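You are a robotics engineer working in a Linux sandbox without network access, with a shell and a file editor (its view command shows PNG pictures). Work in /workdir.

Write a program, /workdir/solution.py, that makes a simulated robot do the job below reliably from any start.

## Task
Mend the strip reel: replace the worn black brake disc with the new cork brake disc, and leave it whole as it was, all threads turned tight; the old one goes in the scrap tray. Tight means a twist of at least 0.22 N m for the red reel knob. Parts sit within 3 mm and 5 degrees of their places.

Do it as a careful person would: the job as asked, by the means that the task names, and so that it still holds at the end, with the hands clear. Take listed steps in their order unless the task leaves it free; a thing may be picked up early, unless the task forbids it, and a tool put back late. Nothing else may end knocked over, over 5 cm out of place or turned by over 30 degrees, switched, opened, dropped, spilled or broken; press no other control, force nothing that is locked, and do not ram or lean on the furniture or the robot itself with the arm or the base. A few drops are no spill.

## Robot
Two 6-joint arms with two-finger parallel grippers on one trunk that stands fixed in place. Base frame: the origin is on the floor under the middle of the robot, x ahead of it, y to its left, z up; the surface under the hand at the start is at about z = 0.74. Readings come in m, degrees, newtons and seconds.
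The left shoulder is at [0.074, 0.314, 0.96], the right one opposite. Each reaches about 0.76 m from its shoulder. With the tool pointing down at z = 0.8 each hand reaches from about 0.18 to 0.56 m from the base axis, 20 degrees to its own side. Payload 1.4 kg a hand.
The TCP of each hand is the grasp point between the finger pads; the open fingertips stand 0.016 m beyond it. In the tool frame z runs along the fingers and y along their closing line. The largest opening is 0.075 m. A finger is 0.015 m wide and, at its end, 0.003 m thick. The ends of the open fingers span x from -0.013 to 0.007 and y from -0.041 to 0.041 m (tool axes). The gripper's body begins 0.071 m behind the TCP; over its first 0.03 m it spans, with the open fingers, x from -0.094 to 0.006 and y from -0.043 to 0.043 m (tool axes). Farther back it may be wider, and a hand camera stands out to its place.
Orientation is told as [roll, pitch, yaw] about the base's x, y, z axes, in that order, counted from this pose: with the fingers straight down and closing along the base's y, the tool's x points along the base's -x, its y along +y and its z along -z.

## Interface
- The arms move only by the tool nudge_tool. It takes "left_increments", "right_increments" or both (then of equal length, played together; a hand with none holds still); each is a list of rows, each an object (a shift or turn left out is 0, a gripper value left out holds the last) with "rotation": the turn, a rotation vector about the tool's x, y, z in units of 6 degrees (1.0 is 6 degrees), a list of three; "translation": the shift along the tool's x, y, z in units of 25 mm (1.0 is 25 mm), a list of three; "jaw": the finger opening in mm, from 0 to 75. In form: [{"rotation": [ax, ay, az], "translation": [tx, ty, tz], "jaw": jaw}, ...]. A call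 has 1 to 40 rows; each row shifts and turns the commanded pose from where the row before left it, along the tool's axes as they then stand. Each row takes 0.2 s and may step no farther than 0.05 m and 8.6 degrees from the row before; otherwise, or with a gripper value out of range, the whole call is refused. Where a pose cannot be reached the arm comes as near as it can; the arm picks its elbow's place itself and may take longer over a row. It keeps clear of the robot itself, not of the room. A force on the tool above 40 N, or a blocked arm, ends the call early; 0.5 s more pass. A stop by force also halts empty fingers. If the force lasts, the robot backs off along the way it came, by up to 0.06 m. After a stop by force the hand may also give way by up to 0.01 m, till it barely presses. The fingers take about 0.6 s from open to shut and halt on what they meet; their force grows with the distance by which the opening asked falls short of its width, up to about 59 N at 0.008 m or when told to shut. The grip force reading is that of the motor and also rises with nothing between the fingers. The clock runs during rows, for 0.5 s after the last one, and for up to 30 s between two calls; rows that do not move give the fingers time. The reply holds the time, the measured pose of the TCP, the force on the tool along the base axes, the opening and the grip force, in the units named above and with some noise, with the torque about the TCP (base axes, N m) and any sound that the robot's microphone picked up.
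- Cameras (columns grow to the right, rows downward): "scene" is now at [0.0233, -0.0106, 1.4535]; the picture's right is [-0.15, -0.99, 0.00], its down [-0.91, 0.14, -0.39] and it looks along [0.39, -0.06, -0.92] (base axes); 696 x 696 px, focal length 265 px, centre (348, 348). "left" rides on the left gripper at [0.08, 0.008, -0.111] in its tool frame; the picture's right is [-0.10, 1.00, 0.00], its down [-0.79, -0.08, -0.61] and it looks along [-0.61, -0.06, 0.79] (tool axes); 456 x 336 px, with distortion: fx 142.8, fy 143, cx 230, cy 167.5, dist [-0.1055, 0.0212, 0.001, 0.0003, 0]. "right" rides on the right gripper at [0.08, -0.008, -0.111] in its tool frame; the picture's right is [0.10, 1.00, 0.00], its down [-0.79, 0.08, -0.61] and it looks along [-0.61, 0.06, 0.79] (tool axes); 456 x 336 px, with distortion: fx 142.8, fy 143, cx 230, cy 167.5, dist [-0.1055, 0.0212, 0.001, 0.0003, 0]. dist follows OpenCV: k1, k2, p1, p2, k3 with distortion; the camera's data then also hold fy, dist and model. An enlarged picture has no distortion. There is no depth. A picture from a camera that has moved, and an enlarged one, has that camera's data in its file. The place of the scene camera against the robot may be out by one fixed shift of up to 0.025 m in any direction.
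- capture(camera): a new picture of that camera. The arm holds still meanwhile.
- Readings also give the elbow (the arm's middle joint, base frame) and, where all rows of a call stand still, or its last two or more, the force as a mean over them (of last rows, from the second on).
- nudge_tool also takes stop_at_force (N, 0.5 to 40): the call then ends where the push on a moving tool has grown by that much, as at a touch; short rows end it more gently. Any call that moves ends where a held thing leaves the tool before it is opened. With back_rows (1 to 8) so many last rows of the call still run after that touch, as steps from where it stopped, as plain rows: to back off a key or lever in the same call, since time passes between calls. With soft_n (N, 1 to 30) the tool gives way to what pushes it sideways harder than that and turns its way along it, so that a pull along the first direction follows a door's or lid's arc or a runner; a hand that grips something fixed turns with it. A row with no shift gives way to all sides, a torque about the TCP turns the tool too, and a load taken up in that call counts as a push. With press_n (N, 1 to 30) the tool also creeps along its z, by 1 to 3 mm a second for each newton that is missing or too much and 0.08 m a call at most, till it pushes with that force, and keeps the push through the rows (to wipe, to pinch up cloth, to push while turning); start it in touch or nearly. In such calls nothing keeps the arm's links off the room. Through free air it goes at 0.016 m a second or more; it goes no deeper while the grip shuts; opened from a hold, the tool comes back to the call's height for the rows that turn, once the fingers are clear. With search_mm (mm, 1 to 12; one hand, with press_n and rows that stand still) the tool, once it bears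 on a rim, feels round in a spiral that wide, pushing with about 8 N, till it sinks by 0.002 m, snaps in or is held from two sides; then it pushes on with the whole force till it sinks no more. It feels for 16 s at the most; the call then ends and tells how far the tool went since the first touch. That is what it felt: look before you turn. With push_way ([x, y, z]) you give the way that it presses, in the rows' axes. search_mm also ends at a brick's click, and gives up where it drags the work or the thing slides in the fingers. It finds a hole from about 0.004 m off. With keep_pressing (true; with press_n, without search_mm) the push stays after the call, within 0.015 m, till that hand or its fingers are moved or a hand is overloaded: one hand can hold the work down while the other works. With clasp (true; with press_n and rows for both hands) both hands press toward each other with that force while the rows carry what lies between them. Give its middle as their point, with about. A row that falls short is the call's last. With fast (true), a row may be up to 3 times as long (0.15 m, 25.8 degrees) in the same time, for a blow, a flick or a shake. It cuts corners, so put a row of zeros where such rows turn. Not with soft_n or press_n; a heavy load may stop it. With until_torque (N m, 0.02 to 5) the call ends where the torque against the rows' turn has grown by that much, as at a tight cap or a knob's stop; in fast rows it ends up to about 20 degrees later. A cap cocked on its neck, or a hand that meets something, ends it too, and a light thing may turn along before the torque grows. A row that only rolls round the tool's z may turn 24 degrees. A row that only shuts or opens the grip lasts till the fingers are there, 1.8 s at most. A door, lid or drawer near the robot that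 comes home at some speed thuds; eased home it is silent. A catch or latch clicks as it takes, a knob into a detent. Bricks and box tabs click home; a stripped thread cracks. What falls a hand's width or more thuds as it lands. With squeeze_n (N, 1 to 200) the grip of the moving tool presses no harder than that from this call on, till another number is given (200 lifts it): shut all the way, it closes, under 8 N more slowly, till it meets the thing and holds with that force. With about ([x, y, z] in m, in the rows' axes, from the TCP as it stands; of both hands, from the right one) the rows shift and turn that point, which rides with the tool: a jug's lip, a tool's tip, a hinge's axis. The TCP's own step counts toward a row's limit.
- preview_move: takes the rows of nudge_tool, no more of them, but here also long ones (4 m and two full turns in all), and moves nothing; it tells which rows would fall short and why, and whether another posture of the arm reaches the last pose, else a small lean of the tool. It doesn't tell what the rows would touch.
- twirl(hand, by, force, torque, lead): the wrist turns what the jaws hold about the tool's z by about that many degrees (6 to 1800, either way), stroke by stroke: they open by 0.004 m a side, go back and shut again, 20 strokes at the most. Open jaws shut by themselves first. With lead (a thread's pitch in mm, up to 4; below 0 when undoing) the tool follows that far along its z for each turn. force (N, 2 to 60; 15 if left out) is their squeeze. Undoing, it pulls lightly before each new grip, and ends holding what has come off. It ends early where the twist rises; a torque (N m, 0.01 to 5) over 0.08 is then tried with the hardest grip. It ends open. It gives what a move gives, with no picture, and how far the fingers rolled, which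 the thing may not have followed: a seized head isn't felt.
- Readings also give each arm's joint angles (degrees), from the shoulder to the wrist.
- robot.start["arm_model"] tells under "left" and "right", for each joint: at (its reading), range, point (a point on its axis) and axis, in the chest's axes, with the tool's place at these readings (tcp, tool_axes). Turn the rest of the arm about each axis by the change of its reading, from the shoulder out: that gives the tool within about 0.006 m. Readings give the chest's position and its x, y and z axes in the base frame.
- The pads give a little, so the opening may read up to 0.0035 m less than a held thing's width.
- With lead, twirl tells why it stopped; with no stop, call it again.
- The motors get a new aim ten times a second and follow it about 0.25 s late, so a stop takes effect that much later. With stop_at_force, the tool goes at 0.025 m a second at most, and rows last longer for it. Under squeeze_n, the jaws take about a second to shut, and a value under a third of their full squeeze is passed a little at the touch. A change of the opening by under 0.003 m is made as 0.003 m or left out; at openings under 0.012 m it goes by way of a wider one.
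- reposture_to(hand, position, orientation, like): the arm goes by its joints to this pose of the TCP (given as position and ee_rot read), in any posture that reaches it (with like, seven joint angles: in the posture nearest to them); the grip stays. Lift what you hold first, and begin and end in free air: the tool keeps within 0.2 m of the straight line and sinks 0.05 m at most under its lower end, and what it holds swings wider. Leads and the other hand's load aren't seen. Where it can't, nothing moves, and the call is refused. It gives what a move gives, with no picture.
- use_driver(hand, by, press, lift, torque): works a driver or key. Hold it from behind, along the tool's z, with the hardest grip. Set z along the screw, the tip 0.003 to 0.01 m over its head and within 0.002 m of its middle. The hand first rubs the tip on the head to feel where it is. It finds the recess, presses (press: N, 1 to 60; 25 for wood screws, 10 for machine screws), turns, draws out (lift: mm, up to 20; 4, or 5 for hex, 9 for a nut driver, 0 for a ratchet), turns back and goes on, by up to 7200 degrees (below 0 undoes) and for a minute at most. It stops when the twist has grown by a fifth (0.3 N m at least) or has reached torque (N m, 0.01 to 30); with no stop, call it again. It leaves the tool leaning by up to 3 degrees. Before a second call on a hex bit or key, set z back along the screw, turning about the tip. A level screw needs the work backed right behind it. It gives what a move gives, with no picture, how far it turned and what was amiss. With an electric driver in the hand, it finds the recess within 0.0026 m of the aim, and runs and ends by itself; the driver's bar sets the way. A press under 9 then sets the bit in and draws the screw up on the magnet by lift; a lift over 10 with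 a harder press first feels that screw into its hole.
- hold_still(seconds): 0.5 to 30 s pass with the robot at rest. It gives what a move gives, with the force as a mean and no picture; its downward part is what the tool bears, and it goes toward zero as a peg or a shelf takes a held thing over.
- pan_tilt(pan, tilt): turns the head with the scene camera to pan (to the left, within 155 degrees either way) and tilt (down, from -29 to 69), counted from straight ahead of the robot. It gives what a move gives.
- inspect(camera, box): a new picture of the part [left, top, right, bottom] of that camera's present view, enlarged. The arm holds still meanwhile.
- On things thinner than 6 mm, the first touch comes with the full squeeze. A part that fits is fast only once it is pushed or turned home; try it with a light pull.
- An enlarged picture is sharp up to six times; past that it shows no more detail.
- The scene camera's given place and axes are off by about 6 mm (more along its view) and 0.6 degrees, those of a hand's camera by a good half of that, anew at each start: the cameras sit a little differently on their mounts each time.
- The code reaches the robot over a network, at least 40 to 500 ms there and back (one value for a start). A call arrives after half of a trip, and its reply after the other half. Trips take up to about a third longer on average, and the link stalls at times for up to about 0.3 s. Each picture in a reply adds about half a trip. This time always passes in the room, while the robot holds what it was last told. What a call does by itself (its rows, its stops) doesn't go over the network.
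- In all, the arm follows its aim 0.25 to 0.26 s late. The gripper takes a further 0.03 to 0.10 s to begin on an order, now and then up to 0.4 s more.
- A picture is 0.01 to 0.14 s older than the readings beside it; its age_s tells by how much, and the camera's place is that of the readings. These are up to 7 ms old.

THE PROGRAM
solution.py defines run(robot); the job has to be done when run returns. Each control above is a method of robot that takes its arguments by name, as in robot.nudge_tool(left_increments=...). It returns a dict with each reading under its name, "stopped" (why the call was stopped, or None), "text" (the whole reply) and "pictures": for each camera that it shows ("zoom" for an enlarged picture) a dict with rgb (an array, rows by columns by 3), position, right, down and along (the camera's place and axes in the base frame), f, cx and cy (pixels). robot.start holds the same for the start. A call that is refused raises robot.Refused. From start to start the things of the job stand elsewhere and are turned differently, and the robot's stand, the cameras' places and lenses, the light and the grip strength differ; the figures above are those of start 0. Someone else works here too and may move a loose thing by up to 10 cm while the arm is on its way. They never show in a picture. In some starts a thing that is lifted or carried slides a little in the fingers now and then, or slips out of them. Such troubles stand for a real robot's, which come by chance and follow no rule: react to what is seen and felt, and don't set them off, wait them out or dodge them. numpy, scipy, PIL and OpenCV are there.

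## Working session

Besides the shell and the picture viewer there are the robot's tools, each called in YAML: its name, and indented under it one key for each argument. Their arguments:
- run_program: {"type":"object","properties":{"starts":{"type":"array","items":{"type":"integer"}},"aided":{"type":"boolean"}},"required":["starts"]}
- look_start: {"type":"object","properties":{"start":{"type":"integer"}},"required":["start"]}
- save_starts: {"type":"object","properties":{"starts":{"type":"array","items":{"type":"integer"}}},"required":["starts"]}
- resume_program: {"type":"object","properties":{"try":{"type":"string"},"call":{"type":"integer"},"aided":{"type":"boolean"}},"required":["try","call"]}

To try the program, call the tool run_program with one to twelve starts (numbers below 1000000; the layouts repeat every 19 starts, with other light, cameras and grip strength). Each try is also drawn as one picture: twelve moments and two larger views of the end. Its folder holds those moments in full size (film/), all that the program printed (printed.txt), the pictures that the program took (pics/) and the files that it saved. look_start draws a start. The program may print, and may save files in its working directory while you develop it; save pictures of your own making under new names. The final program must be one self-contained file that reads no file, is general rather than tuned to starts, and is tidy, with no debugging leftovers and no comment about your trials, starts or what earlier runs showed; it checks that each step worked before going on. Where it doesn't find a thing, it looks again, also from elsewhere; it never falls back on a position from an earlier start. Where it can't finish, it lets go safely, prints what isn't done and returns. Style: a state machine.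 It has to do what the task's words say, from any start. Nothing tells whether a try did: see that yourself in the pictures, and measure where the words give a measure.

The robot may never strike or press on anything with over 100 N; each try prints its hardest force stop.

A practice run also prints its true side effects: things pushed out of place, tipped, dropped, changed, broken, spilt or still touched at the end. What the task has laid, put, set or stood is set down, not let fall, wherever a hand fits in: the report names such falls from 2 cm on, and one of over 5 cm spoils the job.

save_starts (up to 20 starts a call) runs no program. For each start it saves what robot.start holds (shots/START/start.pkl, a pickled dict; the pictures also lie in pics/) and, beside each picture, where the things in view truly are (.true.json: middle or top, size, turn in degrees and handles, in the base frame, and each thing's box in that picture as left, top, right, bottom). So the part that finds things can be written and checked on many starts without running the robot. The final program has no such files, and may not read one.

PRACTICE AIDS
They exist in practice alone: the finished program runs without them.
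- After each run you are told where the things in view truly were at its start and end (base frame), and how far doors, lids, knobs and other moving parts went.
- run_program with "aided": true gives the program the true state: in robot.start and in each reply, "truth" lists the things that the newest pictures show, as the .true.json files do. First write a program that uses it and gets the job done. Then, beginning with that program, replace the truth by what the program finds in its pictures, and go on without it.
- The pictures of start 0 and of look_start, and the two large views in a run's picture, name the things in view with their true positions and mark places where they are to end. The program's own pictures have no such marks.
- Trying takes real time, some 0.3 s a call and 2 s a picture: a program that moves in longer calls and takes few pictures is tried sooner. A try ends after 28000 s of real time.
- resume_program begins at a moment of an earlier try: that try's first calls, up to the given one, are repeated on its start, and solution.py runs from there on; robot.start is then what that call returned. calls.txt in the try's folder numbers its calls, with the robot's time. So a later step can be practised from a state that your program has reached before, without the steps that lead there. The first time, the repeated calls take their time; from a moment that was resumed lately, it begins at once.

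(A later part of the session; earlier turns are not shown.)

View /workdir/runs/026_start3/film.png

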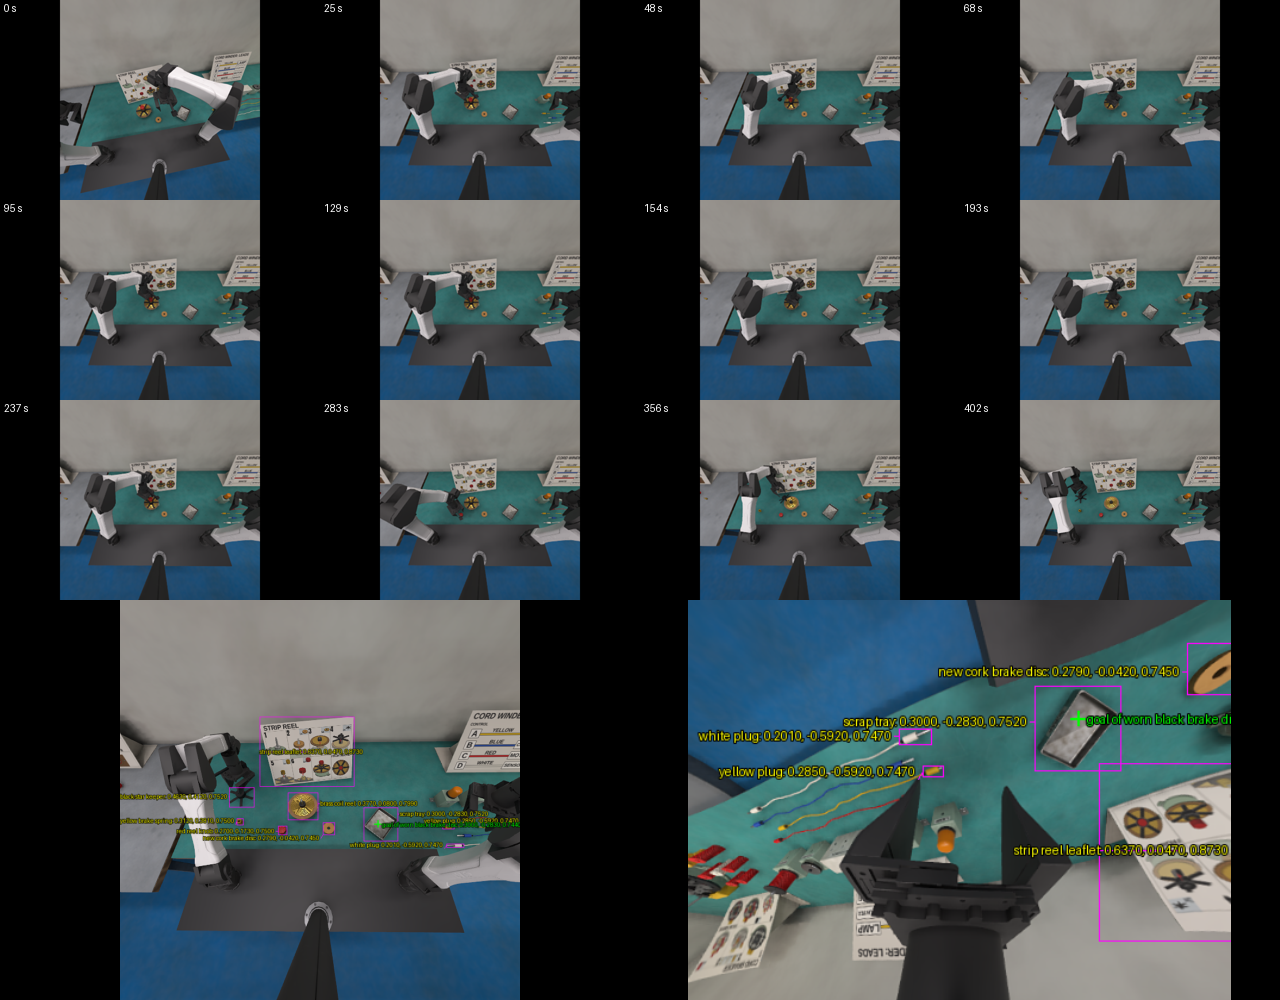

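```bash
cd /workdir/dev; ls; wc -l vis.py core.py shapes.py job.py rec.py
```

```text
base0.py
build.py
cal.py
core.py
e1.py
e2.py
e3.py
e4.py
e5.py
ed.py
job.py
job_v1.bak
kin0.py
mont.py
old
rec.py
scan.py
shapes.py
t1.py
t10.py
t11.py
t12.py
t13.py
t14.py
t15.py
t16.py
t17.py
t18.py
t19.py
t2.py
t20.py
t21.py
t22.py
t23.py
t23b.py
t24.py
t25.py
t26.py
t27.py
t28.py
t29.py
t3.py
t30.py
t31.py
t32.py
t4.py
t5.py
t6.py
t7.py
t8.py
t9.py
t9b.py
t9c.py
tr.sh
util.py
vis.py
vw.py
x1.py
x2.py
x3.py
x4.py
x5.py
x6.py
  333 vis.py
  331 core.py
  234 shapes.py
  819 job.py
  101 rec.py
 1818 total
```

```bash
cd /workdir/dev; cat core.py
```

```text
from vis import *
#---

TABLE = 0.74
CRUISE = 0.888
WIDE = 75.0
TIP = np.array([7.0, 0.0, 13.0])
HEEL = np.array([-13.0, 0.0, 16.0])
TIP_THICKNESS = 3.1
FINGER = np.array([(8, -0.5, 15), (8, 4, 15), (-14, -0.5, 17), (8, 8, -6), (8, 34, -50), (8, 34, -75),
                   (8, -0.5, -75), (-62, -0.5, -75)], float)


class Trouble(Exception):
    """A step did not work."""


def upright(p, yaw, lean=0.0):
    """A tool that points down, or outward from there by lean degrees."""
    return Pose(p, spin(yaw) @ rot([0, -np.radians(lean), 0]) @ DOWN)


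def heading(R):
    """The yaw of a tool or a part, told by its y axis."""
    return np.degrees(np.arctan2(-R[0, 1], R[1, 1]))


def at_height(pose, z):
    return Pose([*pose.p[:2], z], pose.R)


def apart(a, b):
    """The level distance between points."""
    return np.linalg.norm((a - b)[..., :2], axis=-1)


def wrap(degrees, period=360.0):
    return (degrees + period / 2) % period - period / 2


def between(a, b):
    """The angle between two orientations."""
    return np.degrees(Rotation.from_matrix(a.T @ b).magnitude())


def blend(a, b, t):
    turn = Rotation.from_matrix(a.R.T @ b.R).as_rotvec()
    return Pose(a.p + t * (b.p - a.p), a.R @ rot(t * turn))


def camera_of(picture):
    axes = np.array([picture["right"], picture["down"], picture["along"]]).T
    return Pose(picture["position"], Rotation.from_matrix(axes).as_matrix())


class Link:
    """The robot with its newest readings."""

    def __init__(self, robot):
        self.robot, self.readings = robot, dict(robot.start)
        self.gains = {name: white_balance(picture["rgb"]) for name, picture in robot.start["pictures"].items()}

    def __call__(self, control, **arguments):
        try:
            reply = getattr(self.robot, control)(**arguments)
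        except self.robot.Refused as refusal:
            raise Trouble(f"{control} was refused: {refusal}") from None
        self.readings.update(reply)
        return reply

    def zoom(self, camera, uv):
        """An enlarged picture of the part of the camera's view that holds these pixels."""
        size = np.array(self.robot.start["pictures"][camera]["rgb"].shape[1::-1])
        low = np.clip(uv.min(0), 0, size - 24)
        high = np.clip(uv.max(0), low + 24, size)
        box = [int(round(x)) for x in (*low, *high)]
        return View(self("inspect", camera=camera, box=box)["pictures"]["zoom"], self.gains[camera])


class Hand:
    """One arm. Its poses are true ones: what its camera sees corrects what its motors read."""

    SPREAD = np.r_[np.radians([1.0, 1.0, 3.0, 4.0, 2.0, 0.35, 0.35, 1.0, 1.0]),
                   np.array([6, 6, 8, 8, 8, 3, 3, 3, 3]) * MM]

    def __init__(self, link, side):
        self.link, self.side = link, side
        start = link.robot.start
        model = start["arm_model"][side]
        chest = np.array(start["chest position"])
        joints = np.array(model["point"]) + chest
        tool = Pose(model["tcp"] + chest, Rotation.from_matrix(np.array(model["tool_axes"]).T).as_matrix())
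        self.base = np.r_[joints[0, :2], joints[1, 2]]
        self.links = [np.linalg.norm(a - b) for a, b in
                      ((joints[1], self.base), (joints[3], joints[1]), (joints[4], joints[3]))]
        self.crank = tool.inv().apply(joints[6]) * [1, 1, 0]
        self.wrist = np.diff(np.r_[tool.inv().apply(joints[4:6])[:, 2], 0])
        self.limits = np.array(model["range"])
        self.lens = start["pictures"][side]
        self.aim = self.reading()
        self.given_mount = self.aim.inv() @ camera_of(self.lens)
        self.mount = self.given_mount
        self.error = np.zeros(len(self.SPREAD))
        self.sightings, self.barred = [], []
        self.ready = False
        self.held = self.grip = None
        self.tries = 0

    def read(self, name):
        return np.array(self.link.readings[f"{self.side}_{name}"], float)

    def reading(self):
        return Pose(self.read("position"), Rotation.from_euler("xyz", self.read("ee_rot"), degrees=True).as_matrix() @ DOWN)

    @property
    def pose(self):
        return self.corrected(self.reading())

    @property
    def goal(self):
        return self.corrected(self.aim)

    @property
    def width(self):
        return float(self.read("width")) / MM

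    def bearing(self, point):
        return np.degrees(np.arctan2(*(point - self.base)[1::-1]))

    def effects(self, read):
        """How each of the arm's errors shifts and turns the tool at this pose."""
        roll = read.apply(self.crank)
        out = unit((roll - self.base) * [1, 1, 0])
        side, none = np.cross(UP, out), np.zeros(3)
        far, high = ((roll - self.base) @ out - 0.42) / 0.2, (roll[2] - 0.85) / 0.2
        turns = [(UP, self.base), (side, self.base), (read.axis, roll), (side, roll), (out, roll),
                 (read.R[:, 0], read.p), (read.R[:, 1], read.p), (side * far, roll), (side * high, roll)]
        shifts = [out, side, UP, *np.eye(3)[:2], out * far, out * high, UP * far, UP * high]
        return np.array([np.r_[np.cross(axis, read.p - point), axis] for axis, point in turns]
                        + [np.r_[shift, none] for shift in shifts]).T

    def corrected(self, read):
        change = self.effects(read) @ self.error
        return Pose(read.p + change[:3], rot(change[3:]) @ read.R)

    def command_for(self, pose):
        read = pose
        for _ in range(4):
            change = self.effects(read) @ self.error
            read = Pose(pose.p - change[:3], rot(-change[3:]) @ pose.R)
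        return read

    def learn(self, view, seen, place, doubt):
        """Fit the arm's errors to all sightings of upright things at known places (doubt: mm and degrees)."""
        self.sightings.append((view.read, self.effects(view.read), view.tool.inv() @ seen, np.array(place),
                               np.r_[np.array(doubt[:3]) * MM, np.radians([doubt[3]] * 2)]))
        for _ in range(3):
            matrix, vector = np.diag(self.SPREAD ** -2), -self.error / self.SPREAD ** 2
            for read, effects, relative, where, sigma in self.sightings:
                change = effects @ self.error
                tool = Pose(read.p + change[:3], rot(change[3:]) @ read.R)
                thing = tool @ relative
                miss = np.r_[thing.p - where, thing.axis[:2]] / sigma
                slope = np.r_[effects[:3] + np.cross(effects[3:].T, thing.p - tool.p).T,
                              np.cross(effects[3:].T, thing.axis).T[:2]] / sigma[:, None]
                weight = 1 / np.sqrt(1 + (miss / 2.5) ** 2)
                matrix += slope.T @ (slope * weight[:, None])
                vector -= slope.T @ (miss * weight)
            self.error = self.error + np.linalg.solve(matrix, vector)
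        return self.corrected(view.read) @ view.tool.inv() @ seen

    def slack(self, pose):
        """Degrees left to the nearest end of a joint's range at this pose; negative out of reach."""
        read = self.command_for(pose)
        hub = read.apply(self.crank) - self.wrist[1] * read.axis - self.base
        out = unit(hub * [1, 1, 0])
        side = np.cross(UP, out)
        down = unit(read.axis - (read.axis @ side) * side)
        arm = hub - self.wrist[0] * down
        offset, upper, fore = self.links
        r, z = arm @ out - offset, arm[2]
        cosine = (r * r + z * z - upper ** 2 - fore ** 2) / (2 * upper * fore)
        if cosine > 1:
            return -30.0 * cosine
        bend = np.arccos(max(cosine, -1))
        forearm = np.arctan2(z, r) - np.arctan2(upper * np.sin(bend), fore + upper * np.cos(bend))
        pitch = 76.2 + np.degrees(forearm - np.arctan2(down @ out, -down[2]))
        roll = angle(-read.R[:, 0], np.cross(down, side))
        return min(self.limits[4, 1] - pitch, self.limits[6, 1] - roll, (np.degrees(bend) - 8) / 2,
                   self.limits[3, 1] - 13.8 - np.degrees(bend))

    def rows(self, poses):
        """Rows that take the aim through these read poses."""
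        rows, last = [], self.aim
        for pose in poses:
            step = last.inv() @ pose
            rows.append({"translation": (step.p / 0.025).tolist(),
                         "rotation": (Rotation.from_matrix(step.R).as_rotvec(degrees=True) / 6).tolist()})
            last = pose
        return rows

    def path(self, goals, step, turn=7.0):
        poses, last = [], self.goal
        for goal in goals:
            count = int(max(np.linalg.norm(goal.p - last.p) / step, between(last.R, goal.R) / turn)) + 1
            poses += [self.command_for(blend(last, goal, (i + 1) / count)) for i in range(count)]
            last = goal
        return poses

    def nudge(self, rows, **options):
        return self.link("nudge_tool", **{f"{self.side}_increments": rows}, **options)

    def move(self, *goals, step=0.025, turn=7.0, jaw=None, rest=0, **options):
        """Go through these poses; tells why the move was stopped, if it was."""
        poses = self.path(goals, step, turn)
        poses += poses[-1:] * rest
        for first in range(0, len(poses), 40):
            part = poses[first:first + 40]
            rows = self.rows(part)
            if jaw is not None:
                rows[0]["jaw"] = jaw
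            reply = self.nudge(rows, **options)
            short = any(name.startswith(f"{self.side} hand out of reach") for name in reply)
            self.aim = self.reading() if reply["stopped"] or short else part[-1]
            if reply["stopped"]:
                return reply["stopped"]
            if short and np.linalg.norm(self.aim.p - part[-1].p) > 0.008:
                self.barred.append(goals[-1])
                return "out of reach"
        return None

    def go(self, *goals, **options):
        """A move on which nothing should be met."""
        stopped = self.move(*goals, **options)
        if stopped:
            raise Trouble(f"the {self.side} hand was stopped on its way: {stopped}")

    def settle(self, goal, within=0.001):
        """Bring the free hand right to this pose, against sag and friction."""
        for _ in range(3):
            self.aim = self.reading()
            if np.linalg.norm(self.pose.p - goal.p) < within and between(self.pose.R, goal.R) < 1.0:
                return
            self.go(goal, step=0.015, rest=1)

    def lower(self, goal, force, step=0.003):
        """Go slowly toward this pose; tells whether something was met on the way."""
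        return self.move(goal, step=step, stop_at_force=force, rest=1) is not None

    def feel_for_hole(self):
        """Press the held part on what it has met, and feel round till it sinks."""
        self.nudge([{}] * 2, press_n=6, search_mm=6)
        self.aim = self.reading()

    def polar(self, pose):
        """Bearing, radius and height about the shoulder, with the tool's yaw and lean against the arm."""
        bearing = self.bearing(pose.p)
        lean = swing(-UP, spin(-bearing) @ pose.axis)
        yaw = heading(lean.T @ spin(-bearing) @ pose.R)
        return np.r_[bearing, np.hypot(*(pose.p - self.base)[:2]), pose.p[2], yaw, Rotation.from_matrix(lean).as_rotvec()]

    def within_reach(self, polar):
        """The pose with these polar values, drawn in and set upright as far as the arm needs."""
        turn = spin(polar[0])
        radii = np.arange(polar[1], min(polar[1], 0.3) - 0.001, -0.004)
        for radius, lean in [(radius, 1) for radius in radii] + [(radii[-1], lean) for lean in np.linspace(0.9, 0, 10)]:
            pose = Pose([*(self.base + radius * turn[:, 0])[:2], polar[2]], turn @ rot(lean * polar[4:]) @ spin(polar[3]) @ DOWN)
            if self.slack(pose) > 1:
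                break
        return pose

    def travel(self, *goals, jaw=None):
        """Go up to cruising height, and from there round the shoulder to each of these poses."""
        self.aim = self.reading()
        stops = [self.polar(pose) for pose in (self.goal, at_height(self.goal, max(self.goal.p[2], CRUISE)), *goals)]
        poses = []
        for a, b in zip(stops, stops[1:]):
            count = int(np.max(abs(b - a)[:4] / [4, 0.025, 0.02, 6.5])) + 1
            poses += [self.within_reach(a + (b - a) * (i + 1) / count) for i in range(count)]
        self.go(*poses, step=0.045, turn=8.0, jaw=jaw, rest=1)

    def stow(self):
        """Draw the hand in and aside, out of the head's sight of the bench."""
        side = np.sign(self.base[1])
        home = self.polar(upright(self.base * [1, 1, 0] + [0.16, 0.2 * side, 0.98], 30 * side))
        near = self.polar(self.pose)
        near[1:3], near[4:] = home[1:3], 0
        if np.linalg.norm(self.pose.p - self.within_reach(home).p) > 0.02:
            self.travel(self.within_reach(near), self.within_reach(home))

    def set_jaw(self, opening, **options):
        return self.nudge([{"jaw": float(opening)}, {}], **options)

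    def look(self, points):
        """An enlarged picture of these points, with the fingers masked."""
        seen = (self.pose @ self.mount).inv().apply(points)
        seen[:, 2] = np.maximum(seen[:, 2], 0.65 * np.linalg.norm(seen[:, :2], axis=1))
        lens = self.lens
        matrix = np.array([[lens["f"], 0, lens["cx"]], [0, lens.get("fy", lens["f"]), lens["cy"]], [0, 0, 1]])
        uv = cv2.projectPoints(seen, np.zeros(3), np.zeros(3), matrix, np.array(lens.get("dist", np.zeros(5)), float))[0]
        view = self.link.zoom(self.side, uv.reshape(-1, 2))
        view.read = view.camera @ self.given_mount.inv()
        view.tool = self.corrected(view.read)
        view.camera = view.tool @ self.mount
        for sign in (-1, 1):
            view.cover(view.tool.apply((FINGER + [0, self.width / 2, 0]) * [1, sign, 1] * MM))
        return view

    def find_fingertips(self):
        """Place the camera against the open fingers, seen over the bare bench."""
        half = (self.width + TIP_THICKNESS) / 2
        corners = [(x, y, TIP[2]) for x in (-14, 26) for y in (-half - 13, half + 13)]
        self.mount = self.given_mount
        view = self.look(self.pose.apply(np.array(corners) * MM))
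        x, y = np.meshgrid(np.arange(-10, 22, 0.1), np.arange(-11, 11, 0.1), indexing="ij")
        tips = []
        for sign in (-1, 1):
            plane = np.dstack([x, y + sign * half, 0 * x + TIP[2]])
            warmth = sample(view.map("warm"), view.project(view.tool.apply(plane * MM)))
            bench, finger = np.median(warmth[-30:]), np.percentile(warmth[:40], 92)
            covered = warmth > (bench + finger) / 2
            end = np.argmax(covered.sum(1) < 12)
            if finger - bench < 0.25 or end < 30 or covered[end + 15:].mean() > 0.01 or covered[end - 12].sum() > 45:
                return False
            tips.append([x[end, 0], plane[end - 12:end - 4, :, 1][covered[end - 12:end - 4]].mean(), TIP[2]])
        tips, eye = np.array(tips), self.mount.p / MM
        off = eye + (tips.mean(0) - eye) * 2 * half / (tips[1, 1] - tips[0, 1]) - TIP
        if np.linalg.norm(off) > 14 or abs(tips[1, 0] - tips[0, 0]) > 2.5:
            return False
        self.mount = self.given_mount.shifted(-off * MM)
        return True
```

```bash
cd /workdir/dev; sed -n 1,420p job.py
```

```text
from shapes import *
#---

SPINDLE_TIP = TABLE + 0.108
PITCH = 1.25 * MM
TIGHT = 0.22
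TWIST_MARGIN = 0.15
PLATE_EDGE = 0.16
TIPPING_LEANS = {90: (35, -27), 180: (42, -34)}
TIPPING_PADS = np.array([-4.0, 0.0, 9.5]) * MM
LEANS = (0, 12, -12, 22, -22, 32, -32)
HEAD_VIEWS = ((0, 62), (25, 55), (-25, 55), (0, 45))
MOST_TURNS = 12
MOST_TROUBLES = 15
MOST_STEPS = 300


def hand_points(opening):
    """Points on the fingertips, and on the underside of the fingers, the body, the camera and the wrist."""
    half = opening / 2
    tips = [corner + (0, sign * y, 0) for corner in (TIP, HEEL) for y in (half, half + 4) for sign in (-1, 1)]
    fingers = [(x, sign * y, -25) for x in (-40, -15, 7) for y in (half, half + 18) for sign in (-1, 1)]
    layers = ((np.linspace(-94, 7, 7), 55, -71), ((45, 68), 20, -100), ((100,), 20, -125), ((-80, -10), 35, -240))
    body = [(x, y, z) for xs, width, z in layers for x in xs for y in np.linspace(-width, width, 7)]
    return np.array(tips) * MM, np.array(fingers + body) * MM


def standing(pose, z):
    """This pose made upright, at this height."""
    return Pose([*pose.p[:2], z], swing(pose.axis, UP) @ pose.R)


class Job:
    """The state machine. Each state does one step, checks it and returns the next state."""

    def __init__(self, robot):
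        self.link = Link(robot)
        self.hands = [Hand(self.link, side) for side in ("left", "right")]
        self.knob = Part("red reel knob", [knob_shape()], "red", 19, 18.7, 20, 98, 2.5, shows_tilt=False,
                         lying=lying_shape(18.1, 9.6, rough=0.9), capped=True)
        self.spring = Part("yellow brake spring", [spring_shape()], "yellow", 11.5, 11.5, 20, 78, 3.5,
                           lying=lying_shape(11.5, 9.7, rough=0.4))
        self.keeper = Part("black star keeper", [keeper_shape()], "grey", 68, 23, 23, 55, 7, brim=3, symmetry=60)
        self.reel = Part("brass coil reel", [reel_shape()], "brass", 70, 15, 25, 47, 10.5, brim=5)
        self.worn = Part("worn black brake disc", [disc_shape("warm", "dark", "warm"), disc_shape("dark", "dark", "warm")],
                         "grey", 27, 27, 11, 36, 2)
        self.cork = Part("new cork brake disc", [disc_shape("warm", "warm", "light")], "tan", 27, 27, 11, 36, 2)
        self.tray = Tray()
        self.stack = [self.worn, self.reel, self.keeper, self.spring, self.knob]
        self.wanted = [self.cork] + self.stack[1:]
        self.parts = [self.cork] + self.stack
        self.spindle = self.bench = self.worker = self.part = None
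        self.head_shift = np.zeros(3)
        self.spots, self.unknown = {}, []
        self.lined_up = self.tight = self.askew = False
        self.turns, self.thread_turns = 0.0, MOST_TURNS
        self.troubles = 0

    def run(self):
        state = self.survey
        for _ in range(MOST_STEPS):
            try:
                state = state()
            except (Trouble, ValueError) as trouble:
                print(f"{state.__name__}: {trouble}")
                state = self.recover
            if state is None:
                return
        self.give_up()

    # States

    def survey(self):
        """Find the reel, the cork disc and the tray with the head camera."""
        for pan, tilt in HEAD_VIEWS:
            view = self.overview(pan, tilt)
            for thing, z in ((self.reel, self.reel.seat), (self.cork, TABLE), (self.tray, TABLE)):
                thing.pose = thing.pose or thing.find(view, Pose([0.4, 0, z]), 0.5, lambda grid: grid[..., 0] > 0.15,
                                                      depth=0.02, tilt=0.5)
            if self.reel.pose and self.cork.pose and self.tray.pose:
                break
        else:
            raise Trouble("the reel, the cork disc and the tray are not all in sight")
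        reel = self.reel.pose
        self.bench = Bench(view, [self.reel.hull(reel, 0.012), self.reel.hull(reel.shifted(-0.047 * UP), 0.02),
                                  ring(reel.p + 0.071 * UP, 0.03), self.cork.hull(self.cork.pose, 0.008),
                                  self.tray.hull(self.tray.pose, 0.015)])
        self.head_shift[2] += self.reel.seat - reel.p[2]
        self.cork.pose, self.cork.place = standing(self.cork.pose, TABLE), "bench"
        self.set_spindle(reel.p)
        self.worker = min(self.hands, key=lambda hand: apart(hand.base, self.spindle))
        return self.line_up

    def line_up(self):
        """Look at the reel from several sides, to fix the spindle's place and learn the arm's errors."""
        hand = self.use(self.worker)
        above = self.spindle + (CRUISE + 0.015 - TABLE) * UP
        for turn in (0, 35, -35):
            hand.travel(upright(above, hand.bearing(above) + turn))
            seen = self.sight_spindle(span=0.04, doubt=15)
            if seen is not None:
                break
        else:
            self.worker = self.reel.pose = self.cork.pose = self.tray.pose = None
            raise Trouble("the hand's camera does not find the reel")
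        shift = (seen - self.spindle) * [1, 1, 0]
        self.head_shift += shift
        self.bench.grid = self.bench.grid + shift
        for thing in (self.cork, self.tray):
            thing.pose = thing.pose.shifted(shift)
        self.set_spindle(seen)
        low, high = self.stroke()
        sightings = 0
        for yaw in np.linspace(high, low, 5):
            hand.travel(upright([*self.spindle[:2], CRUISE], yaw))
            sightings += self.sight_spindle(span=0.015) is not None
        if sightings < 3:
            raise Trouble("the reel does not show well enough from above")
        self.lined_up = True
        for part in (self.reel, self.keeper, self.knob, self.spring):
            self.spots[part] = self.free_spot(part, [(hand, part.grip(0))])
        return self.choose

    def choose(self):
        """Pick the next step from where the parts are."""
        if not self.lined_up:
            return self.line_up if self.worker else self.survey
        if self.tray.place == "lost":
            return self.seek_tray
        strays = [part for part in self.parts if part.place in ("lost", "hidden", "astray")]
        stripped = self.stack == self.wanted[:len(self.stack)] and not self.askew and set(strays) <= {self.worn}
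        due = self.wanted[len(self.stack)] if stripped and len(self.stack) < len(self.wanted) else None
        for hand in self.hands:
            if hand.held:
                part = self.part = hand.held
                if part is self.worn and self.stance(hand, self.tray.pose.p, hand.grip):
                    return self.scrap
                straight = not part.turned and angle(hand.grip.axis, -UP) < 8
                if part is due and hand is self.worker and straight and hand.tries < 2:
                    return self.start_thread if due is self.knob else self.put_on
                return self.park
        for self.part in strays:
            if self.part.place == "lost":
                return self.seek
            if self.part.place == "astray" and self.part.turned and self.tipper(self.part):
                return self.stand_up
            if self.part.place == "astray" and self.taker(self.part):
                return self.pick_up
        if not stripped:
            if not self.stack:
                return self.give_up
            self.part = self.stack[-1]
            return self.unscrew if self.part is self.knob else self.take_off
        self.part = self.worn if self.worn.place == "bench" else due
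        if self.part:
            return self.pick_up if self.taker(self.part) else self.give_up
        return self.check if self.tight else self.screw_down

    def unscrew(self):
        """Turn the knob back stroke by stroke, till a light pull lifts it."""
        hand, knob = self.worker, self.knob
        low, high = self.approach_knob()
        self.tight = False
        for _ in range(int(MOST_TURNS * 360 / (high - low))):
            self.grip_knob(low)
            if self.turn_knob(high):
                raise Trouble("the knob does not turn")
            if self.knob_is_loose():
                self.thread_turns = min(self.thread_turns, self.turns)
                self.carry(hand, knob, knob.grip(0))
                return self.choose
        raise Trouble("the knob does not come off")

    def take_off(self):
        """Lift the uppermost part off the spindle."""
        hand, part = self.use(self.worker), self.part
        tool = self.spindle_stance(part.grip(0), part.pose.p[2])
        self.sight_seated(part, heading(tool.R))
        if part.yaw is None:
            part.yaw = heading(part.pose.R)
        hand.travel(at_height(tool, CRUISE))
        self.descend(hand, tool)
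        self.grasp(hand, part)
        self.carry(hand, part, tool.inv() @ part.pose)
        return self.choose

    def pick_up(self):
        """Take a part from where it lies."""
        part = self.part
        hand, tool = self.taker(part)
        if self.reach_for(hand, part, tool):
            self.grasp(hand, part)
            self.carry(hand, part, hand.pose.inv() @ part.pose)
            if angle(part.pose.axis, UP) > 8:
                held = hand.pose @ hand.grip
                hand.travel(at_height(standing(held, held.p[2]) @ hand.grip.inv(), CRUISE))
        return self.choose

    def stand_up(self):
        """Take a part that is turned over in such a way that, set down on its edge, it comes a quarter turn back."""
        part = self.part
        hand, tool, lean = self.tipper(part)
        if self.reach_for(hand, part, tool):
            self.grasp(hand, part)
            slant = np.radians(part.turned - np.ptp(TIPPING_LEANS[part.turned]))
            middle = UP * (part.core * np.sin(slant) + part.height / 2 * abs(np.cos(slant)))
            self.carry(hand, part, (upright(middle, 0, lean) @ Pose(-TIPPING_PADS)).inv())
        return self.choose

    def park(self):
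        """Set the held part down on a free spot, from which the hand that needs it next can take it."""
        part = self.part
        hand = self.holder()
        users = [(hand, hand.grip), self.next_user(part)]
        spot = self.spots.pop(part, None)
        if spot is None or not self.is_free(part, spot, users):
            spot = self.free_spot(part, users)
        if spot is None:
            raise Trouble(f"there is no free spot for the {part.name}")
        tool = self.stance(hand, spot, hand.grip)
        hand.travel(at_height(tool, CRUISE))
        if self.touch_down(hand, Pose(spot, (tool @ hand.grip).R)) > 0.007:
            self.unknown.append(Post(spot, part.radius, 0.025))
            raise Trouble(f"something lies where the {part.name} was to go")
        self.release(hand, "bench", TABLE)
        self.sight(hand, part)
        return self.choose

    def scrap(self):
        """Set the worn disc down in the tray."""
        hand, tray = self.holder(), self.tray
        tool = self.stance(hand, tray.pose.p, hand.grip)
        place = Pose([*tray.pose.p[:2], tray.floor], (tool @ hand.grip).R)
        hand.travel(at_height(tool, CRUISE))
        for height in (CRUISE, tool.p[2] + 0.045):
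            hand.go(at_height(tool, height), rest=1)
            if self.sight_tray(hand, place.p) < 0.042:
                return self.choose
        if self.touch_down(hand, place) > 0.012:
            raise Trouble("the worn disc does not reach the tray's floor")
        self.release(hand, "tray", tray.floor)
        if self.sight_tray(hand, place.p) < 0.02:
            self.worn.place = "bench"
            raise Trouble("the worn disc is not in the tray")
        return self.choose

    def put_on(self):
        """Slide the held part down the spindle to its seat."""
        hand, part = self.worker, self.part
        yaws = None if part.yaw is None else part.yaw + np.arange(0, 360, part.symmetry or 360)
        place = self.align(self.spindle_stance(hand.grip, part.seat, yaws))
        seat = at_height(place, part.seat) @ hand.grip.inv()
        for _ in range(4):
            hand.lower(seat.shifted(-0.005 * UP), 7)
            foot = (hand.pose @ hand.grip).p
            if foot[2] > SPINDLE_TIP - 0.01 or apart(foot, self.spindle) > 0.01:
                raise Trouble(f"the {part.name} does not go onto the spindle")
            if foot[2] < part.seat + 0.003:
                break
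            hand.feel_for_hole()
            seat = at_height(hand.pose, seat.p[2])
        else:
            raise Trouble(f"the {part.name} does not go down the spindle")
        self.release(hand, "spindle", part.seat)
        self.sight_seated(part, heading(hand.goal.R))
        return self.choose

    def start_thread(self):
        """Set the knob on the spindle's tip and turn it till a light pull no longer lifts it."""
        hand, knob = self.worker, self.knob
        low, high = self.stroke()
        place = self.align(upright(self.spindle, high))
        hand.lower(at_height(place, SPINDLE_TIP - 0.008) @ hand.grip.inv(), 4, step=0.0015)
        knob.pose = at_height(place, (hand.goal @ hand.grip).p[2] - 0.0015)
        hand.go(knob.pose @ hand.grip.inv())
        knob.place, hand.held, self.turns = "spindle", None, self.thread_turns
        self.stack.append(knob)
        for _ in range(3):
            if not self.turn_knob(low, until_torque=0.15):
                break
        if self.knob_is_loose():
            self.carry(hand, knob, hand.grip)
            raise Trouble("the knob's thread has not caught")
        return self.screw_down

    def screw_down(self):
        """Run the knob down stroke by stroke, till the twist rises."""
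        low, high = self.approach_knob()
        while self.turns > -3:
            self.grip_knob(high)
            if self.turn_knob(low, until_torque=0.1):
                return self.tighten
        self.askew = True
        raise Trouble("the knob does not come to its seat")

    def tighten(self):
        """Turn on in small steps, till the twist stays well over what is asked."""
        hand = self.worker
        low, high = self.stroke()
        early = self.turns > self.thread_turns - 2
        self.grip_knob(high, 45)
        twists = [0.0]
        for yaw in np.arange(high - 2, max(low, high - 50), -2.0):
            self.turn_knob(yaw)
            twists.append(hand.read("wrist_torque")[2])
            if min(twists[-2:]) > TIGHT + (0 if early else TWIST_MARGIN):
                break
        else:
            return self.screw_down
        hand.set_jaw(self.knob.opening)
        self.tight, self.askew = not early, early
        if early:
            raise Trouble("the knob binds before it comes to its seat")
        self.turns = 0.0
        return self.choose

    def check(self):
        """See that the tight knob sits on its seat, and draw the hands clear."""
        self.knob.pose = at_height(self.knob.pose, self.knob.seat)
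        self.sight_seated(self.knob, np.mean(self.stroke()))
        if self.worn.place != "tray":
            return self.give_up
        for hand in self.hands:
            hand.stow()
        print("Done: the cork disc is in, the knob is tight and the worn disc lies in the tray.")
        return None

    def seek(self):
        """Look for a part that is not where it should be: on the spindle, then wherever it may have fallen."""
        part = self.part
        level = 0 if part is self.worn else self.wanted.index(part)
        if level == len(self.stack) and apart(part.pose.p, self.spindle) < 0.05:
            for high in (0.0, 0.008):
                if self.shows_on_spindle(part, part.seat + high, np.mean(self.stroke())):
                    part.place, self.askew = "spindle", high > 0
                    self.stack.append(part)
                    if part is self.knob:
                        self.turns = high / PITCH
                    return self.choose
        for point in self.likely_places(part):
            for hand in islice(self.hands_over(point), 3):
                for patch in part.patches(hand.look(ring(point, 0.1 + part.radius)), point, 0.1, self.on_bench):
                    view = hand.look(ring(patch, 1.3 * part.radius + 0.02))
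                    seen = part.fit_resting(view, self.rests(part, view.camera.p, patch), 0.015, depth=0.008, tilt=5.0)
                    if seen:
                        scrapped = part is self.worn and self.tray.distance(seen.p) < -0.024
                        part.pose, part.place = seen, "tray" if scrapped else "astray"
                        return self.choose
        part.place = "hidden"
        raise Trouble(f"the {part.name} is nowhere in sight")

    def seek_tray(self):
        """Find the tray anew with the head camera."""
        for pan, tilt in HEAD_VIEWS:
            seen = self.tray.find(self.overview(pan, tilt), self.tray.pose, 0.3, self.vacant(self.tray))
            if seen:
                self.tray.pose, self.tray.place = seen, "bench"
                return self.choose
        raise Trouble("the tray is nowhere in sight")

    def recover(self):
        """Take stock after a step that did not work."""
        self.troubles += 1
        if self.troubles > MOST_TROUBLES:
            return self.give_up
        for hand in self.hands:
            if hand.held and not self.holds(hand, hand.held):
                hand.held.pose, hand.held.place = hand.pose @ hand.grip, "lost"
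                hand.held = None
                hand.set_jaw(WIDE)
            elif not hand.held and hand.read("grip_force") > 4:
                hand.set_jaw(min(hand.width + 18, WIDE))
        return self.choose

    def give_up(self):
        """Set down what is held, draw the hands clear and tell what is not done."""
        for hand in self.hands:
            with suppress(Trouble, ValueError):
                if hand.held:
                    self.part = hand.held
                    self.park()
            with suppress(Trouble, ValueError):
                if hand.held:
                    hand.lower(at_height(hand.goal, TABLE), 5)
                hand.set_jaw(WIDE)
                hand.stow()
        undone = [f"the {part.name} is not on the spindle" for part in self.wanted if part not in self.stack]
        if self.worn.place != "tray":
            undone.append(f"the {self.worn.name} is not in the tray")
        undone.append("the last check is not made" if self.tight else "the knob is not turned tight")
        print(f"Not done: {'; '.join(undone)}.")
        return None

    # Planning

    def set_spindle(self, point):
        self.spindle = np.r_[point[:2], TABLE]
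        for part in self.stack:
            part.pose, part.place = Pose([*point[:2], part.seat]), "spindle"

    def things(self, but=None):
        """All that stands on the bench: the tray, the spindle with its base, and the tiers of the parts."""
        posts = [Post(self.spindle, 0.055, 0.009), Post(self.spindle, 0.016, SPINDLE_TIP - TABLE)] + self.unknown
        return [self.tray] + posts + [tier for part in self.around(but) for tier in part.tiers()]

    def around(self, but):
        return [part for part in self.parts if part is not but and part.place in ("bench", "astray", "spindle")]

    def on_bench(self, grid):
        return (grid[..., 0] > 0.14) & (self.bench.distance("tall", grid) > 0.01)

    def vacant(self, thing):
        """A test for the points at which this thing may stand on the bench."""
        others = self.around(thing)
        return lambda grid: np.all([grid[..., 0] > 0.15] + [apart(grid, part.pose.p) > part.radius for part in others], 0)

    def rests(self, part, eye, point):
        """The poses in which a fallen part that shows at this point may rest: flat on something, or leaning."""
        def foot(z):
            return eye + (point - eye) * (z + part.face / 2 - eye[2]) / (point[2] - eye[2]) - UP * part.face / 2
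```

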